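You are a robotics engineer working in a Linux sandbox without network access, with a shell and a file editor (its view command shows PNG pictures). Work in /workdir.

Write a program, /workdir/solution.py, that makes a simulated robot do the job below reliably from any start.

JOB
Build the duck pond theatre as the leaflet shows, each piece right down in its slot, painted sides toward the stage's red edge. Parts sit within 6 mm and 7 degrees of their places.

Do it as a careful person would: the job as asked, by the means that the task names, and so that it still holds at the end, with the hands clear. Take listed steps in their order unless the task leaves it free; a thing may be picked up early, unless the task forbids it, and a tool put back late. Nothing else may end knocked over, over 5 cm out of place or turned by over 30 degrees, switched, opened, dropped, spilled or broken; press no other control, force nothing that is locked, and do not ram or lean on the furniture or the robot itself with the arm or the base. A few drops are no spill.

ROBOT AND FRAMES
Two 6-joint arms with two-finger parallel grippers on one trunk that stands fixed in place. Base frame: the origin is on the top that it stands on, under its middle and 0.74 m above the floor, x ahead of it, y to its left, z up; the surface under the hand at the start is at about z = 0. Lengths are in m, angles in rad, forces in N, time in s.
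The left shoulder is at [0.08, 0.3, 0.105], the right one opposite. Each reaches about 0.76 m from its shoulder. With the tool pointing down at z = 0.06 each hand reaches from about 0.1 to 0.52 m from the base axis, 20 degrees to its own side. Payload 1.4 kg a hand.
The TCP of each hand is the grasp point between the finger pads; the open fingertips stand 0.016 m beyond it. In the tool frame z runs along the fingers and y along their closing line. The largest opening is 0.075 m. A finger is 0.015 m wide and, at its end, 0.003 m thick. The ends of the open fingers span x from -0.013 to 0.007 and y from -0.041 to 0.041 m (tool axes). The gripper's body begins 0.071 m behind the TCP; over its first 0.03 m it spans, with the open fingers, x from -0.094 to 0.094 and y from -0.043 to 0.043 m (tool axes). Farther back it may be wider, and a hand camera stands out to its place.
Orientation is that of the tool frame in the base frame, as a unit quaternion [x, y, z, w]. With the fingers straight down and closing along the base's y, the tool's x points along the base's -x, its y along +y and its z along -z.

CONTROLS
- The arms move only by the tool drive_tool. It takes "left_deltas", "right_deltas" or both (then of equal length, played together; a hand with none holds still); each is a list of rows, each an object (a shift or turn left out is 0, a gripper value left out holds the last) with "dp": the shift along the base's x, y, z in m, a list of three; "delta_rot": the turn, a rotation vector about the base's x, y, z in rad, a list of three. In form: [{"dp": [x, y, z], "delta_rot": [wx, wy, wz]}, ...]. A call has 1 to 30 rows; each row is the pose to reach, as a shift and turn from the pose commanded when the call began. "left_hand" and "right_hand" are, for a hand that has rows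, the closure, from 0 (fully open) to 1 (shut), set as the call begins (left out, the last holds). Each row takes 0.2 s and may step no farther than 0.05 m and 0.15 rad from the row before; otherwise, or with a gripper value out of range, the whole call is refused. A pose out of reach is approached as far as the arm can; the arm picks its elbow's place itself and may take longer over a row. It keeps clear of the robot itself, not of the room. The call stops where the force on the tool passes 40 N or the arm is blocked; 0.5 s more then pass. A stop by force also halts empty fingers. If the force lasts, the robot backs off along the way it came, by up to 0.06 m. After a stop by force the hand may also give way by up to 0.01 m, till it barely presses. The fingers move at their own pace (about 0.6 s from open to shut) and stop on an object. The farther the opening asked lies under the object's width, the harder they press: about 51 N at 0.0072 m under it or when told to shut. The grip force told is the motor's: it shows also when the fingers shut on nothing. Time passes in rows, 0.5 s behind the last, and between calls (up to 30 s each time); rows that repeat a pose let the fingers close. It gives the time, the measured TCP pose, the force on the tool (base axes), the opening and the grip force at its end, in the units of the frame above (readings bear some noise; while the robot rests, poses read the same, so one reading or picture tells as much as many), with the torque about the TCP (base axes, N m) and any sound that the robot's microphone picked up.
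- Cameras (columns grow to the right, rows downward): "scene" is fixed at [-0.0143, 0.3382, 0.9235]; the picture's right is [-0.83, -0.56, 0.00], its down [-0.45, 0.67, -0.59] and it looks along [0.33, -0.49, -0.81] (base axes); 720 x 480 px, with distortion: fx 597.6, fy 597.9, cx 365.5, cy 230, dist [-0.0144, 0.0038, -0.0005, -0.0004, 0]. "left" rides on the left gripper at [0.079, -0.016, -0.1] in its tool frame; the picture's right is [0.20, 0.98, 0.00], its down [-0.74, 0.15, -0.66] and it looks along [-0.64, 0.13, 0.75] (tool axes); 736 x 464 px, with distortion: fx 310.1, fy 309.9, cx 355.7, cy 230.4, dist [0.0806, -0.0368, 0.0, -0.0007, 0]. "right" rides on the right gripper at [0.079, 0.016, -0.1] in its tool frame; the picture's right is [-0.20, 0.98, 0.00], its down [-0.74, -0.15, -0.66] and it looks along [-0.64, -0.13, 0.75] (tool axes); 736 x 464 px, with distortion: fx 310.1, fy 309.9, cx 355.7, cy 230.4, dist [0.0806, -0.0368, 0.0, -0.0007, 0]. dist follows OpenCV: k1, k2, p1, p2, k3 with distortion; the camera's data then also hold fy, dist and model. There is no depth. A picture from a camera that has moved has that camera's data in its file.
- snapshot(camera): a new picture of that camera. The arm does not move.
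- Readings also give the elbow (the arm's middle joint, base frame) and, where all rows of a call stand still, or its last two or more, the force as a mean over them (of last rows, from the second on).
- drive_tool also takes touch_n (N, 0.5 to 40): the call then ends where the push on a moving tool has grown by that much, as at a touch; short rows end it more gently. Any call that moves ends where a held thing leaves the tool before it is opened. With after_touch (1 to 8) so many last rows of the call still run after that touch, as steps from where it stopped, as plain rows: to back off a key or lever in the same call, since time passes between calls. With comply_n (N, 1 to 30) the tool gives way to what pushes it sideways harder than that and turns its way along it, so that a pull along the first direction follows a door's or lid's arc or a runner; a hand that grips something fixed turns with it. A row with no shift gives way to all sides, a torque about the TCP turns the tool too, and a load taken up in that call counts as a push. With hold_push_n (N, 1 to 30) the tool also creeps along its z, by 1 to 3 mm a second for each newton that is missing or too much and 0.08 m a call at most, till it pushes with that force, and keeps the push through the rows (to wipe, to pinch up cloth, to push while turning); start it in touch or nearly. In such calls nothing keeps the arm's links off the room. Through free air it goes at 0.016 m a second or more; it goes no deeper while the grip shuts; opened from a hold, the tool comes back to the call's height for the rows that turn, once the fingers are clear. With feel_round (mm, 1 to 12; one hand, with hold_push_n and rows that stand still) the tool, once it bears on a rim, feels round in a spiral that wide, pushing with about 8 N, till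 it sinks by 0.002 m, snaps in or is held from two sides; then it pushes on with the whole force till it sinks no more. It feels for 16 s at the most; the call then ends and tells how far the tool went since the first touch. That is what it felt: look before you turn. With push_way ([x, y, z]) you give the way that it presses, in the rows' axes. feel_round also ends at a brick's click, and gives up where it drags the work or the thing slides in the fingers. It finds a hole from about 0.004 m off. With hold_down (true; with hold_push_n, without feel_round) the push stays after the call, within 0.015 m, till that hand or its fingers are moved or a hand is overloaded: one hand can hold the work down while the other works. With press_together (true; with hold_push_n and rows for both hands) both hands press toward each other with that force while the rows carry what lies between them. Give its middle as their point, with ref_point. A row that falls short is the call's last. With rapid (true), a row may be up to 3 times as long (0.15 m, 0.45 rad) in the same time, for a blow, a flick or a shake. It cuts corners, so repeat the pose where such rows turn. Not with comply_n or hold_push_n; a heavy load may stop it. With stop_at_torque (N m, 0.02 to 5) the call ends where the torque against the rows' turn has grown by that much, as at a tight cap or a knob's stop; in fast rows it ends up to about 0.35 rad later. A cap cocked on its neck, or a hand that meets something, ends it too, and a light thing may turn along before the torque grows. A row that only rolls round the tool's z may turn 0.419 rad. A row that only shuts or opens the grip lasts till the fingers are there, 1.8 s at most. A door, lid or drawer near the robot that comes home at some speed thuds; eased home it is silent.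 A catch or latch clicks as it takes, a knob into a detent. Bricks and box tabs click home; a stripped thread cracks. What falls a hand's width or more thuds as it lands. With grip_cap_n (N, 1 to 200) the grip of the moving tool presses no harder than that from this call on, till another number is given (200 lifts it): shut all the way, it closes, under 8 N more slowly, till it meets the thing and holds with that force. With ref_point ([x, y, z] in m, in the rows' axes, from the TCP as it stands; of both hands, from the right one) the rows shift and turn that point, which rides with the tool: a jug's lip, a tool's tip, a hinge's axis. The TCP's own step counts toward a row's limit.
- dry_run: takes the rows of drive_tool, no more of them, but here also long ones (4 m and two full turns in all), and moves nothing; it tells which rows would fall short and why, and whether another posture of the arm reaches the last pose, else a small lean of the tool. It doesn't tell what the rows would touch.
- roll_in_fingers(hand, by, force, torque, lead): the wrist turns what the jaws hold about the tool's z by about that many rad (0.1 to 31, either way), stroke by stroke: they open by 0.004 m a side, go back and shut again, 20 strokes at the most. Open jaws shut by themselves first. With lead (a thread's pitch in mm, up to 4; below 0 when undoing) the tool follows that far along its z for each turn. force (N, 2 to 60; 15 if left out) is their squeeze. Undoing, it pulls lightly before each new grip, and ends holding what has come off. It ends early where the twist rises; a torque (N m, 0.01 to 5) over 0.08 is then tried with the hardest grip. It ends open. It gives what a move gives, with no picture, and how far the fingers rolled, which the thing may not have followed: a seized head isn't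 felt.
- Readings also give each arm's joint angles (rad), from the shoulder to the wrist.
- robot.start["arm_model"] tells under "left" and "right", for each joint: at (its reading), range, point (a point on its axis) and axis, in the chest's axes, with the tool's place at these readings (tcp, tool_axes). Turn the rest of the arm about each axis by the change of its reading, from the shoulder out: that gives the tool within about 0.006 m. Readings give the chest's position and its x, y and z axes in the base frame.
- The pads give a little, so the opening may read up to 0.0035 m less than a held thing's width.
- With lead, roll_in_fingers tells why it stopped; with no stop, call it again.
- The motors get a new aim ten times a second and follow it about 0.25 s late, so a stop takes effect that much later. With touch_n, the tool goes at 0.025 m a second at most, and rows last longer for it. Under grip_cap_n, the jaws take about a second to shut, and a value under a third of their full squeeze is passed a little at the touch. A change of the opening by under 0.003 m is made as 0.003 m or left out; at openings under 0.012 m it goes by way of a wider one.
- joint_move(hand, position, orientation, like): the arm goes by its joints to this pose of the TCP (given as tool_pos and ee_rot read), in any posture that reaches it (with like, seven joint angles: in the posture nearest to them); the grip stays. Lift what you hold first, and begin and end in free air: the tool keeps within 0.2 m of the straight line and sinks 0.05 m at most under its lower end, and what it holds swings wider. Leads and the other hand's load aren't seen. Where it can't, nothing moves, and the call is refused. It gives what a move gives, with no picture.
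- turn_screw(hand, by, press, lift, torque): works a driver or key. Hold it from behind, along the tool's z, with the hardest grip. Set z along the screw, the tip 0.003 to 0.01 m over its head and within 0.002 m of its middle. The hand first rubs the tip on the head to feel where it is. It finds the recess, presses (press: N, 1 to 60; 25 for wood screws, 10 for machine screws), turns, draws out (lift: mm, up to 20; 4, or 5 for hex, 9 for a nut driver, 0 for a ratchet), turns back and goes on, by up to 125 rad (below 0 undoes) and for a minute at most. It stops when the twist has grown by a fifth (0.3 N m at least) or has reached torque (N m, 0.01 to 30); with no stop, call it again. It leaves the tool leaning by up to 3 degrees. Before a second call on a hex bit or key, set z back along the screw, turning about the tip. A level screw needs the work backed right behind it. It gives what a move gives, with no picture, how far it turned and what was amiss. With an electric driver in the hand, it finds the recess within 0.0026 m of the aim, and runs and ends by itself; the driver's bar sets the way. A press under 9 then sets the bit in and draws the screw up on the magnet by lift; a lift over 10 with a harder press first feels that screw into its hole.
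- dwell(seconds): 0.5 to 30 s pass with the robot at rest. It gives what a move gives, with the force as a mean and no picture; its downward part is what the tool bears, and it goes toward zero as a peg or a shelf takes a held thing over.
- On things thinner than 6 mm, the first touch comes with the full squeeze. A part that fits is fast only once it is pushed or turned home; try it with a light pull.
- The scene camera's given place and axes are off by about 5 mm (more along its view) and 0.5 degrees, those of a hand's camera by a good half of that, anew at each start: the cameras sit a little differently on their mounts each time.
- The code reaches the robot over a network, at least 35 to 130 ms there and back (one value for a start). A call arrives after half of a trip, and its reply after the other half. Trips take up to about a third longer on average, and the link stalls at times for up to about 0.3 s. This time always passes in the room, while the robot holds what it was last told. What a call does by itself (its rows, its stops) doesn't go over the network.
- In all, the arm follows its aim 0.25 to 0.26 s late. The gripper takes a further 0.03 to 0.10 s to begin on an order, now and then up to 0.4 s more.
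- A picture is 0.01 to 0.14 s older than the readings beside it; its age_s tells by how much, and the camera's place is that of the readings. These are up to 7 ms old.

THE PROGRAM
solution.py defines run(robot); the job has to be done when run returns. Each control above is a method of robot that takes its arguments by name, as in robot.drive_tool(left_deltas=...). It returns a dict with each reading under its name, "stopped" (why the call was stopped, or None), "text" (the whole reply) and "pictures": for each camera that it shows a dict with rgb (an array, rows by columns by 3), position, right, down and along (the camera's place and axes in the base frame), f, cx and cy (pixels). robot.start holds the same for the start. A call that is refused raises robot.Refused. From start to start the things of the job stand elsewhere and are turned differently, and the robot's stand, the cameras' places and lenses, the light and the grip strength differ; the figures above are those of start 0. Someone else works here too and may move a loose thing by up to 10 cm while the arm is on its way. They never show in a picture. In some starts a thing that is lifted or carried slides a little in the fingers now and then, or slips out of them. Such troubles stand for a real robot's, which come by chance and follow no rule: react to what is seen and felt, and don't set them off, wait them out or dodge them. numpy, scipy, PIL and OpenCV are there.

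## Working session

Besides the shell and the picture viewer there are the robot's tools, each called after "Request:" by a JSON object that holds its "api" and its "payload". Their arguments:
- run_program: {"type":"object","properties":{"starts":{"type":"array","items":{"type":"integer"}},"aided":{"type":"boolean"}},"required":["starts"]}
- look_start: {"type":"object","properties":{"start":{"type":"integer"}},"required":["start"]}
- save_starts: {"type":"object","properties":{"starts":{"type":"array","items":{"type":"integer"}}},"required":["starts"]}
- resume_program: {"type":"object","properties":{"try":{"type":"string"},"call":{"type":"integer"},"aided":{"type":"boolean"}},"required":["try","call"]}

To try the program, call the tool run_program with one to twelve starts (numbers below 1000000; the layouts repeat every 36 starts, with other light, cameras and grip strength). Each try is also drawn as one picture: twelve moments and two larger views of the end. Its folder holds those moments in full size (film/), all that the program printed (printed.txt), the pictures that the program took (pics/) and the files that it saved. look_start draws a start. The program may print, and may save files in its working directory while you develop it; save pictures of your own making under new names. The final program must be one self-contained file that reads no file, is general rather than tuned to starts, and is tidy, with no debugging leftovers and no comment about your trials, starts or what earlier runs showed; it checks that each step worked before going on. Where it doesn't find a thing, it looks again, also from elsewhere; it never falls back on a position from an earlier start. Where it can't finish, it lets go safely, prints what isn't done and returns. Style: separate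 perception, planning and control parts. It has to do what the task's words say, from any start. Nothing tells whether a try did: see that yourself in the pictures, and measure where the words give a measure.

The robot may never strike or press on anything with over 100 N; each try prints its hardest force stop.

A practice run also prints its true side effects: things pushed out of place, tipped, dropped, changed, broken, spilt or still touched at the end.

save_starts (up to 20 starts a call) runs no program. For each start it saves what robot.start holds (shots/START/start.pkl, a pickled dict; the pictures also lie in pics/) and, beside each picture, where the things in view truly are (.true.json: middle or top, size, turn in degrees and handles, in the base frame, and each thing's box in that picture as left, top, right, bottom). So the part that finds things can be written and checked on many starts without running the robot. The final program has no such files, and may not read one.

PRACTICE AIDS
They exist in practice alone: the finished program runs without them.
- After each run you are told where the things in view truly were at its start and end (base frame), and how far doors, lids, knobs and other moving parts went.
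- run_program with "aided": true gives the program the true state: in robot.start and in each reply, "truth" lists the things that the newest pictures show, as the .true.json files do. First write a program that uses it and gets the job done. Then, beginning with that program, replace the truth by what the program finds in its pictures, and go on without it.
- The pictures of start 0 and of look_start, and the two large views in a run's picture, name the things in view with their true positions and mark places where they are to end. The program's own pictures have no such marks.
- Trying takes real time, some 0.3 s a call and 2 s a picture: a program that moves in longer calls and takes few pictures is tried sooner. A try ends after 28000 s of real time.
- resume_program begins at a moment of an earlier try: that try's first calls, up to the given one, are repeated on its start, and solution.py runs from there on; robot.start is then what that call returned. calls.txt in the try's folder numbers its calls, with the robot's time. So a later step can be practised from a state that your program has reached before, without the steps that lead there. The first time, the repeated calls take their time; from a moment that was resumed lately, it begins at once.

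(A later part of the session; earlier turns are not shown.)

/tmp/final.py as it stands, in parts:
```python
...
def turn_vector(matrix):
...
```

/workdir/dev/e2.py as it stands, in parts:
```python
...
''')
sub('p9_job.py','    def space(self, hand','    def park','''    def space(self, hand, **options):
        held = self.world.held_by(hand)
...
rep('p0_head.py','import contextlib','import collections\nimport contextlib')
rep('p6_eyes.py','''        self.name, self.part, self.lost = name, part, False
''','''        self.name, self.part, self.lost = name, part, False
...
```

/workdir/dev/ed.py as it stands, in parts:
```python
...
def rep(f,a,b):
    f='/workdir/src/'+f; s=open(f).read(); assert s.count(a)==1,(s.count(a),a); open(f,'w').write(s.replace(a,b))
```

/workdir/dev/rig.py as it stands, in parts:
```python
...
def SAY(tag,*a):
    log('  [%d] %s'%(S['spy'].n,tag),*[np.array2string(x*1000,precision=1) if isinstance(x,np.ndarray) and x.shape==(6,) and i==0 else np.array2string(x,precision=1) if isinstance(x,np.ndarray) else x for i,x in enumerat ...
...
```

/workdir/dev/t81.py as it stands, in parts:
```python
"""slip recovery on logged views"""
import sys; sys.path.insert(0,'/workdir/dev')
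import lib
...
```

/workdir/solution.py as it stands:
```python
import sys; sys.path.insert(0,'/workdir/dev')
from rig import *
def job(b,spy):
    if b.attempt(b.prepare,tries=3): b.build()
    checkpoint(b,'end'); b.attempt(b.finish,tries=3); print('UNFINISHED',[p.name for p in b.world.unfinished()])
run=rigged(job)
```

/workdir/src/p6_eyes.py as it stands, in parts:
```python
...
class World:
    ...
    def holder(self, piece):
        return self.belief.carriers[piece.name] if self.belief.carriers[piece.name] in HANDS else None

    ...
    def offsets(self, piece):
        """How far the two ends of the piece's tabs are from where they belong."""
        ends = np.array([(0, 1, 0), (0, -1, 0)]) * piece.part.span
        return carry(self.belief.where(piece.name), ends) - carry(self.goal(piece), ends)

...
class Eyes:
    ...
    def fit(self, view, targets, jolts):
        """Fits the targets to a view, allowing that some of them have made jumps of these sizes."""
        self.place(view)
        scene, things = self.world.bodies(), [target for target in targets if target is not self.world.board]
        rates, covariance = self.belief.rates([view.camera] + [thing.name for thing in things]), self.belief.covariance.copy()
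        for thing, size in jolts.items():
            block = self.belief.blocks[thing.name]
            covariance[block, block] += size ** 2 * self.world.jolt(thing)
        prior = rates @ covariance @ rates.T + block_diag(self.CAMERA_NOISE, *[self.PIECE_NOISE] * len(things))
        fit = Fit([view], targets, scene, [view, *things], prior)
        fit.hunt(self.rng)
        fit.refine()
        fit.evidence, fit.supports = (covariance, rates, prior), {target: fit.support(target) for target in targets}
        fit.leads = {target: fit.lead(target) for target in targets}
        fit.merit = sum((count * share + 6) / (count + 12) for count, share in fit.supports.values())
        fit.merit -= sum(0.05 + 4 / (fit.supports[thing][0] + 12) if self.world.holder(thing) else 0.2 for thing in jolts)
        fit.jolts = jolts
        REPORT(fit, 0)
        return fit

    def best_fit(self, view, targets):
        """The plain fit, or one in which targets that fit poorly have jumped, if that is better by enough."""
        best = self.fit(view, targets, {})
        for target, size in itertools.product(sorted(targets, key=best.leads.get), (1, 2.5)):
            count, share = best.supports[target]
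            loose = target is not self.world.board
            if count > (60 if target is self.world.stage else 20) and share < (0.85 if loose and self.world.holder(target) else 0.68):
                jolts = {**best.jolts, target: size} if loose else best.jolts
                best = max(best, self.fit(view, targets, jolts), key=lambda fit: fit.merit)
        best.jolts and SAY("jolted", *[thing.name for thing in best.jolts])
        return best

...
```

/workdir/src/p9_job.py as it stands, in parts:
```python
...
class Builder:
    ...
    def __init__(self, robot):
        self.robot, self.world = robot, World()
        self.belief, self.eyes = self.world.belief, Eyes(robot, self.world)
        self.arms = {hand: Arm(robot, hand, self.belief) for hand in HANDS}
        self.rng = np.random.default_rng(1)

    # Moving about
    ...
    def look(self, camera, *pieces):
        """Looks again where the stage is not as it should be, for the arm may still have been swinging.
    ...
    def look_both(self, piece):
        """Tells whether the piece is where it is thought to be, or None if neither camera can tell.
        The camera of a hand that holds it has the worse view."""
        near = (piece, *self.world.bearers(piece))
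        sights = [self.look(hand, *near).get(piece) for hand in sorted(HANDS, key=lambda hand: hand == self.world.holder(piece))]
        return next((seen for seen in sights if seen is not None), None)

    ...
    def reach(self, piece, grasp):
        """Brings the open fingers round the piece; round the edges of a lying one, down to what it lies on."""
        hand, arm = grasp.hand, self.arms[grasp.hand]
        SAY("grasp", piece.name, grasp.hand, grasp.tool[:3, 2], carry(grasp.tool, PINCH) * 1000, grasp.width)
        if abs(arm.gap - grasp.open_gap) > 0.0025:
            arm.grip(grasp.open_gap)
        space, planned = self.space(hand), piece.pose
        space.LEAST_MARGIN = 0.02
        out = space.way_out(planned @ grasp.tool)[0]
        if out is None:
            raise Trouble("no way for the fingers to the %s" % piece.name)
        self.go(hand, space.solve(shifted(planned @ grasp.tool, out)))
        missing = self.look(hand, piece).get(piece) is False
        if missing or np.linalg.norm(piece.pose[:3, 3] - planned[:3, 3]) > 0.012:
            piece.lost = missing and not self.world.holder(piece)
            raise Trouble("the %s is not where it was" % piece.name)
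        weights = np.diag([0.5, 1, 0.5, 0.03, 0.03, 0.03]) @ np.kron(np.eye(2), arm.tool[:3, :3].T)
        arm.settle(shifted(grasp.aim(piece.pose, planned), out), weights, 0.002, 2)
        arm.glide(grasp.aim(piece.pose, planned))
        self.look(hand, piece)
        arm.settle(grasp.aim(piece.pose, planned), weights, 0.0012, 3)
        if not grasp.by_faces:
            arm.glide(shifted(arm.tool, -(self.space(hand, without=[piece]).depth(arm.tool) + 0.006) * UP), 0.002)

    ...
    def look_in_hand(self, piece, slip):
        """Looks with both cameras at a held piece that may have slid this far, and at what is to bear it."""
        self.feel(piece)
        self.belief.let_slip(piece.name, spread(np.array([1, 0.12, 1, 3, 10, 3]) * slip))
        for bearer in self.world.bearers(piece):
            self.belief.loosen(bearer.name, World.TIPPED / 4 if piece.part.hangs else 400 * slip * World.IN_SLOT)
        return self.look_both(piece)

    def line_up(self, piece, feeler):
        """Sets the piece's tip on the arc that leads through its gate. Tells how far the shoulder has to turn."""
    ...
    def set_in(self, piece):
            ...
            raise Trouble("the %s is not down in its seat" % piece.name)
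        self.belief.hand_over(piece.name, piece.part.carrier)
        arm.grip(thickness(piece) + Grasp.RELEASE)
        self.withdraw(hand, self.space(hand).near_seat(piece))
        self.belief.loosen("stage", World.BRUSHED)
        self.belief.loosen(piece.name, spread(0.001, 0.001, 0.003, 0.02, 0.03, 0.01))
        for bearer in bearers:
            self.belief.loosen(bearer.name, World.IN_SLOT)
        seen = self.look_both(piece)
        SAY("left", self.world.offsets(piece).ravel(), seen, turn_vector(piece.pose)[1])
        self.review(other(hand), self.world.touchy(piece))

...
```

View /workdir/pics/a.png

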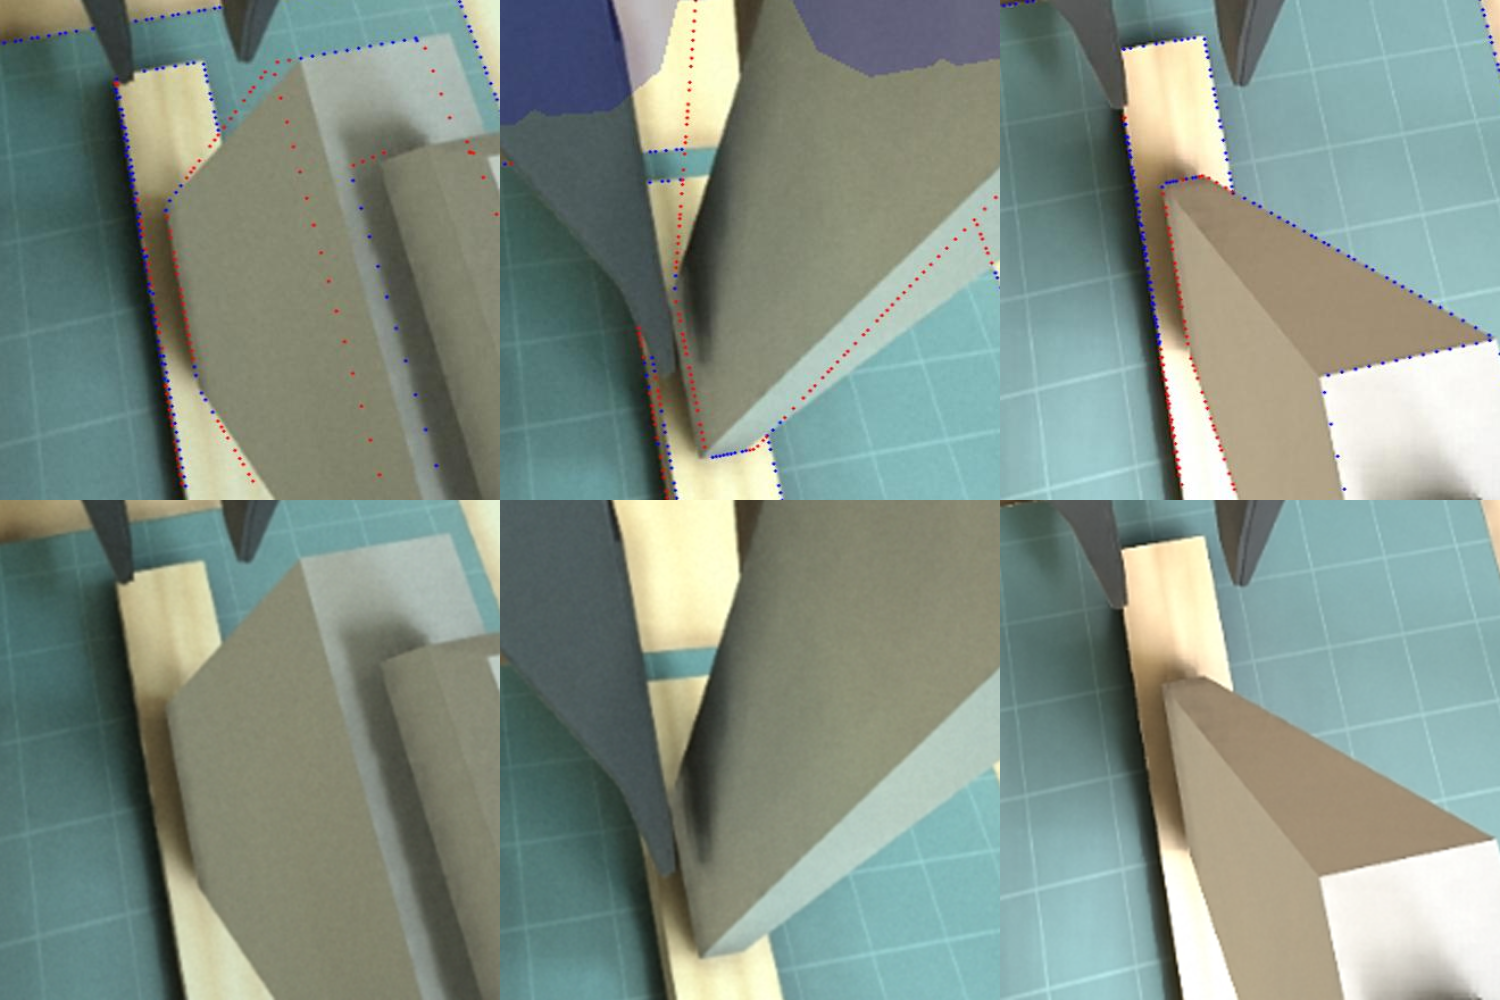

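```bash
cd /workdir; cat > /tmp/e4.py <<'EOF'
import sys; sys.path.insert(0,'/workdir/dev')
from ed import *
f='p6_eyes.py'
rep(f,'''        fit.merit -= sum(0.05 + 4 / (fit.supports[thing][0] + 12) if self.world.holder(thing) else 0.2 for thing in jolts)
''','''        for thing in jolts:
            cost = 0.05 + 4 / (fit.supports[thing][0] + 12) if self.world.holder(thing) else 0.2
            fit.merit -= cost if fit.leads[thing] > self.LEAD else np.inf
''')
rep(f,'''"""The plain fit, or one in which targets that fit poorly have jumped, if that is better by enough."""''','''"""The plain fit, or one in which targets that fit poorly have jumped, if they fit well then."""''')
f='p9_job.py'
rep(f,'''        self.rng = np.random.default_rng(1)
''','''        self.rng, self.misses = np.random.default_rng(1), collections.Counter()
''')
rep(f,'''"""Brings the open fingers round the piece; round the edges of a lying one, down to what it lies on."""''',
'''"""Brings the open fingers round the piece; round the edges of a lying one, down to what it lies on.
        From so near a piece may match poorly, so one that was found again twice from afar is trusted."""''')
rep(f,'''        missing = self.look(hand, piece).get(piece) is False
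''','''        missing = self.look(hand, piece).get(piece) is False and self.misses[piece] < 2
        self.misses[piece] = self.misses[piece] + 1 if missing else 0
''')
rep(f,'''        seen = self.look_both(piece)
        SAY("left", self.world.offsets(piece).ravel(), seen, turn_vector(piece.pose)[1])
''','''        self.look_both(piece)
        SAY("left", self.world.offsets(piece).ravel(), turn_vector(piece.pose)[1])
''')
EOF
python3 /tmp/e4.py; python3 dev/build.py /tmp/final.py; python3 -m pyflakes /tmp/final.py 2>&1 | head; python3 -m pycodestyle --version; awk 'length>130' /tmp/final.py | wc -l;  awk 'length>120' /tmp/final.py | wc -l; cat src/p3_robot.py; export OMP_NUM_THREADS=1 OPENBLAS_NUM_THREADS=1; (python3 dev/t81.py 0 6 > /tmp/b0.txt 2>&1 &  sleep 3; python3 dev/t81.py 1 6 > /tmp/b1.txt 2>&1; wait); paste /tmp/b0.txt /tmp/b1.txt
```

```text
2756 lines
python3.13: No module named pyflakes
30
96
# ======================================================================================
# The robot: kinematics and shape
# ======================================================================================

WIDEST_GAP = 0.075
# Sections of a finger in the tool's frame (mm): z, x from and to, inner and outer face beyond half the gap.
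FINGER = np.array([(16, -4.4, 6.1, 0, 3), (4, -15.6, 6.1, 0, 5), (-5.7, -23.7, 6.1, 0.3, 6.5), (-49.6, -65.5, 6.6, 3.6, 22.9)])
FINGER_SHAPES = {side: Shape([Wedge(*np.multiply(pair, (1, 1, 1, side, side)), DARK) for pair in zip(FINGER, FINGER[1:])])
                 for side in (1, -1)}


def finger_balls():
    """Balls (x, y, z, radius in mm) that fill a finger, with smaller ones along the rim of its heel."""
    balls = []
    for z in (14.5, 10, 4, -3, -11, -21, -33, -45):
        back, front, inner, outer = (np.interp(-z, -FINGER[:, 0], FINGER[:, k]) for k in range(1, 5))
        radius = (outer - inner) / 2
        for x in np.linspace(back + 0.7 * radius, front - 0.7 * radius, int((front - back) / max(1.7 * radius, 5)) + 1):
            balls.append((x, inner + radius, z, radius))
    balls += [(x, 19.5, -56.5, 5.5) for x in np.linspace(-88, 3, 11)] + [(x, 9, -56.5, 6) for x in (-87, -77, -67, 2)]
    balls += [(x, np.interp(-z, (30, 51), (13, 21)), z, 3.5) for x, z in
              ((-45, -32), (-51, -37), (-57, -42), (-65, -46), (-73, -50), (-81, -52), (4, -33), (4, -42), (4, -50))]
    return np.array(balls)


PAD = np.array([(x, 0, z) for z, back in ((14.5, -5), (10, -9), (5, -14), (0, -17)) for x in np.linspace(back, 5, 4)]) * MM
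PINCH, FINGERTIP = PAD.mean(0), np.array([0.85, 0, 16]) * MM


class Chain:
    """One arm as built. Joint angles come as arrays of six, or stacks of them."""
    LOW = np.array([-2.583, -1.536, 0.035, -1.536, 0.035, -2.059])
    HIGH = np.array([3.019, 2.059, 3.054, 1.536, 3.107, 2.059])
    SHOULDER, UPPER, FORE, WRIST = 0.02, 0.264, np.array([0.245, 0, 0.06]), 0.074
    TOOL = np.array([0.044, 0, 0.1662])
    FLANGE = about(1, np.pi / 2)
    MASSES = np.array([0.9, 0.9, 0.45, 0.4, 0.7])

    def __init__(self, hand):
        self.side = 1 if hand == "right" else -1
        self.foot = np.array([0.06, -0.3 * self.side, 0.105])
        lens = np.array([79, 16.5 * self.side, -100])
        across, along = unit(np.array([[-0.203 * self.side, 0.979, 0], [-0.643, -0.133 * self.side, 0.754]]))
        self.mount = pose(lens * MM, Rotation.from_matrix(np.c_[across, np.cross(along, across), along]).as_matrix())
        camera = lens + (8, 2 * self.side, -9)
        rigid = [(x, *ring) for x in np.linspace(-89, 2, 9) for side in (1, -1) for ring in ((38 * side, -77, 6), (30 * side, -67, 5.5))]
        rigid += [(x, y, -70, 8) for x in (-86, 0) for y in (-20, -7, 7, 20)]
        rigid += [(x, y, -85, 14) for x in np.linspace(-80, -7, 4) for y in np.linspace(-29, 29, 4)]
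        rigid += [(-44, 0, z, 34) for z in (-115, -140, -165)] + [(-85, 0, -108, 20), (*camera, 20)]
        rigid += [(*spot, 8) for spot in np.linspace(camera, (-20, 0, -135), 8)[1:-1]]
        finger = finger_balls()
        self.hand = np.vstack([finger, finger * (1, -1, 1, 1), rigid]) * MM
        self.sliding = np.r_[np.ones(len(finger)), -np.ones(len(finger)), np.zeros(len(rigid))]
        self.radii = np.r_[self.hand[:, 3], [0.04] * 2, [0.042] * 7, [0.042] * 6]
        self.berth = self.radii + np.r_[np.where(self.sliding, 0.002, 0.008), [0.015] * 15]

    def frames(self, q):
        """The tool's pose, a point on each joint's axis, and the axes."""
        q = np.moveaxis(np.asarray(q, float), -1, 0)
        turret = about(2, self.side * q[0])
        upper, fore = turret @ about(1, q[1]), turret @ about(1, q[1] + q[2] - np.pi / 2)
        wrist = fore @ about(1, q[3])
        head = wrist @ about(2, self.side * (np.pi / 2 - q[4]))
        tool = head @ about(0, self.side * q[5]) @ self.FLANGE
        links = [0 * turret[..., 0], self.SHOULDER * turret[..., 0], self.UPPER * upper[..., 2], fore @ self.FORE,
                 self.WRIST * wrist[..., 0], 0 * turret[..., 0]]
        points = self.foot + np.cumsum(np.stack(links, -2), -2)
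        axes = [self.side * turret[..., 2]] + [turret[..., 1]] * 3 + [-self.side * wrist[..., 2], self.side * head[..., 0]]
        return pose(points[..., 5, :] + tool @ self.TOOL, tool), points, np.stack(axes, -2)

    def tool(self, q):
        return self.frames(q)[0]

    def rates(self, q):
        """How the tool shifts and turns with each joint."""
        tool, points, axes = self.frames(q)
        return np.r_[np.cross(axes, tool[:3, 3] - points).T, axes.T]

    def solve(self, tool):
        """The joint angles for a pose of the tool; not a number where the arm is too short."""
        wrist = tool[..., :3, 3] - tool[..., :3, :3] @ self.TOOL - self.foot
        yaw = np.arctan2(wrist[..., 1], wrist[..., 0])
        head = about(2, -yaw) @ tool[..., :3, :3] @ self.FLANGE.T
        swing = np.arcsin(np.clip(head[..., 1, 0], -1, 1))
        pitch = np.arctan2(-head[..., 0, 0], -head[..., 2, 0]) + np.pi / 2
        rest = about(2, -swing) @ about(1, -pitch) @ head
        out = np.hypot(wrist[..., 0], wrist[..., 1]) - self.SHOULDER - self.WRIST * np.cos(pitch)
        up = wrist[..., 2] + self.WRIST * np.sin(pitch)
        fore = np.linalg.norm(self.FORE)
        cosine = (out ** 2 + up ** 2 - self.UPPER ** 2 - fore ** 2) / (2 * self.UPPER * fore)
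        bend = np.arccos(np.where(np.abs(cosine) < 1, cosine, np.nan))
        shoulder = np.arctan2(out, up) - np.arctan2(fore * np.sin(bend), self.UPPER + fore * np.cos(bend))
        elbow = bend + np.arctan2(self.FORE[2], self.FORE[0])
        return np.stack([self.side * yaw, shoulder, elbow, pitch - shoulder - elbow + np.pi / 2, np.pi / 2 - self.side * swing,
                         self.side * np.arctan2(rest[..., 2, 1], rest[..., 1, 1])], -1)

    def margin(self, q):
        """How far the joints are from their limits, and the arm from a straight elbow or a wrist over the shoulder."""
        fore = q[..., 1] + q[..., 2]
        out = (self.SHOULDER + self.UPPER * np.sin(q[..., 1]) + self.FORE[0] * np.sin(fore) - self.FORE[2] * np.cos(fore)
               + self.WRIST * np.sin(fore + q[..., 3]))
        least = np.min([np.minimum(q - self.LOW, self.HIGH - q).min(-1), 0.35 * (q[..., 2] - 0.3),
                        0.5 * (np.sin(q[..., 4]) - 0.15), 2 * (out - 0.04)], axis=0)
        return np.nan_to_num(least, nan=-1)

    def load(self, q):
        """The torques of the arm's weight about its joints."""
        tool, points, axes = self.frames(q)
        centres = np.concatenate([(points[..., 1:5, :] + points[..., 2:, :]) / 2, carry(tool, [(-0.04, 0, -0.11)])], -2)
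        carried = np.triu(np.ones((6, 6)))[:, 1:] * self.MASSES * 9.81
        moments = carried @ centres - carried.sum(1)[:, None] * points
        return moments[..., 0] * axes[..., 1] - moments[..., 1] * axes[..., 0]

    def hand_balls(self, gap):
        return self.hand[:, :3] + np.outer(self.sliding, (0, gap / 2, 0))

    def balls(self, q, gap):
        """The centres of balls that fill the hand, the wrist (2), the forearm (7) and the upper arm (6)."""
        tool, points, axes = self.frames(q)
        shoulder, elbow, wrist, head = (points[..., k:k + 1, :] for k in range(1, 5))
        return np.concatenate([carry(tool, self.hand_balls(gap)), head, head - 0.045 * self.side * axes[..., 4:5, :],
                               wrist + (elbow - wrist) * np.linspace(0, 1, 7)[:, None],
                               elbow + (shoulder - elbow) * np.linspace(0, 1, 7)[1:, None]], -2)


CHAINS = {hand: Chain(hand) for hand in HANDS}


def finger_bodies(tool, gap):
    return [Body(FINGER_SHAPES[side], tool @ pose((0, side * gap / 2, 0))) for side in (1, -1)]
(0, 'grip', 0) 30 ok 1.00 wrong 0.00 missed 0.00 cpu 0.44	(0, 'grip', 0) 30 ok 1.00 wrong 0.00 missed 0.00 cpu 0.38
(0, 'grip', 3) 30 ok 1.00 wrong 0.00 missed 0.00 cpu 0.39	(0, 'grip', 3) 30 ok 0.97 wrong 0.00 missed 0.03 cpu 0.41
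(0, 'grip', 6) 30 ok 1.00 wrong 0.00 missed 0.00 cpu 0.41	(0, 'grip', 6) 30 ok 1.00 wrong 0.00 missed 0.00 cpu 0.37
(0, 'grip', 10) 30 ok 0.97 wrong 0.03 missed 0.00 cpu 0.42	(0, 'grip', 10) 30 ok 1.00 wrong 0.00 missed 0.00 cpu 0.39
(0, 'look', 0) 30 ok 1.00 wrong 0.00 missed 0.00 cpu 0.37	(0, 'look', 0) 30 ok 1.00 wrong 0.00 missed 0.00 cpu 0.34
(0, 'look', 3) 30 ok 0.87 wrong 0.07 missed 0.00 cpu 0.40	(0, 'look', 3) 30 ok 0.93 wrong 0.00 missed 0.00 cpu 0.40
(0, 'look', 6) 30 ok 0.93 wrong 0.03 missed 0.03 cpu 0.44	(0, 'look', 6) 30 ok 0.97 wrong 0.00 missed 0.00 cpu 0.44
(0, 'look', 10) 30 ok 0.93 wrong 0.03 missed 0.00 cpu 0.63	(0, 'look', 10) 30 ok 1.00 wrong 0.00 missed 0.00 cpu 0.60
(1, 'grip', 0) 30 ok 0.97 wrong 0.00 missed 0.00 cpu 0.46	(1, 'grip', 0) 30 ok 0.90 wrong 0.10 missed 0.00 cpu 0.44
(1, 'grip', 3) 30 ok 0.90 wrong 0.10 missed 0.00 cpu 0.43	(1, 'grip', 3) 30 ok 0.73 wrong 0.23 missed 0.00 cpu 0.43
(1, 'grip', 6) 30 ok 0.90 wrong 0.10 missed 0.00 cpu 0.42	(1, 'grip', 6) 30 ok 0.60 wrong 0.37 missed 0.00 cpu 0.52
(1, 'grip', 10) 30 ok 0.63 wrong 0.27 missed 0.03 cpu 0.58	(1, 'grip', 10) 30 ok 0.73 wrong 0.20 missed 0.03 cpu 0.47
(1, 'look', 0) 30 ok 1.00 wrong 0.00 missed 0.00 cpu 0.38	(1, 'look', 0) 30 ok 0.97 wrong 0.00 missed 0.00 cpu 0.38
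(1, 'look', 3) 30 ok 0.33 wrong 0.50 missed 0.00 cpu 0.53	(1, 'look', 3) 30 ok 0.57 wrong 0.40 missed 0.00 cpu 0.44
(1, 'look', 6) 30 ok 0.73 wrong 0.27 missed 0.00 cpu 0.47	(1, 'look', 6) 30 ok 0.47 wrong 0.47 missed 0.00 cpu 0.48
(1, 'look', 10) 30 ok 0.67 wrong 0.20 missed 0.00 cpu 0.58	(1, 'look', 10) 30 ok 0.57 wrong 0.27 missed 0.10 cpu 0.54
285.8133878707886	272.31793546676636
python3.13: No module named pycodestyle
```

```bash
cd /workdir; ls; ls src dev; wc -l src/*.py; cat dev/build.py
```

```text
dev
pics
runs
shots
solution.py
src
start0
dev:
__pycache__
_all.py
arm.py
ba.py
boards.pkl
build.py
coll.py
crop.py
e1.py
e2.py
e3.py
e4.py
e5.py
e6.py
ed.py
fake.py
geo.py
kin.py
lag.py
lib.py
mont.py
mosaic.py
poses8.pkl
poses8b.pkl
profiles.pkl
reach.py
replay.py
rig.py
room.py
show.py
sol_arch.py
sol_full.py
sol_loose.py
sol_short.py
src_v1
src_v2
src_v3
src_v4
src_v5
src_v6
src_v7
src_v8
src_v9
t1.py
t10.py
t11.py
t12.py
t13.py
t14.py
t2.py
t20.py
t21.py
t22.py
t23.py
t24.py
t25.py
t26.py
t27.py
t3.py
t30.py
t31.py
t32.py
t33.py
t34.py
t35.py
t4.py
t40.py
t41.py
t42.py
t5.py
t50.py
t51.py
t6.py
t60.py
t61.py
t62.py
t63.py
t64.py
t65.py
t66.py
t7.py
t70.py
t71.py
t72.py
t73.py
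t74.py
t75.py
t76.py
t77.py
t78.py
t79.py
t8.py
t80.py
t81.py
t82.py
t83.py
t84.py
t85.py
t9.py
tabs.py
views.py
views0.pkl
vis.py

src:
p0_head.py
p1_geometry.py
p2_kit.py
p3_robot.py
p4_edges.py
p4b_finder.py
p5_belief.py
p6_eyes.py
p7_plan.py
p8_control.py
p9_job.py
    21 src/p0_head.py
   264 src/p1_geometry.py
   178 src/p2_kit.py
   130 src/p3_robot.py
   281 src/p4_edges.py
   175 src/p4b_finder.py
   153 src/p5_belief.py
   346 src/p6_eyes.py
   507 src/p7_plan.py
   164 src/p8_control.py
   542 src/p9_job.py
  2761 total
import glob,re,ast,sys
src="\n\n".join(open(f).read().strip()+"\n" for f in sorted(glob.glob("/workdir/src/p*.py")))
tree=ast.parse(src); drop=set()
for node in ast.walk(tree):
    if isinstance(node,ast.Expr) and any(getattr(n,'id','') in('SAY','REPORT','STEP') for n in ast.walk(node)):
        drop|=set(range(node.lineno,node.end_lineno+1))
out="".join(l for k,l in enumerate(src.splitlines(True),1) if k not in drop)
compile(out,'solution','exec'); open(sys.argv[1] if len(sys.argv)>1 else '/workdir/solution.py','w').write(out); print(len(out.splitlines()),'lines')
```

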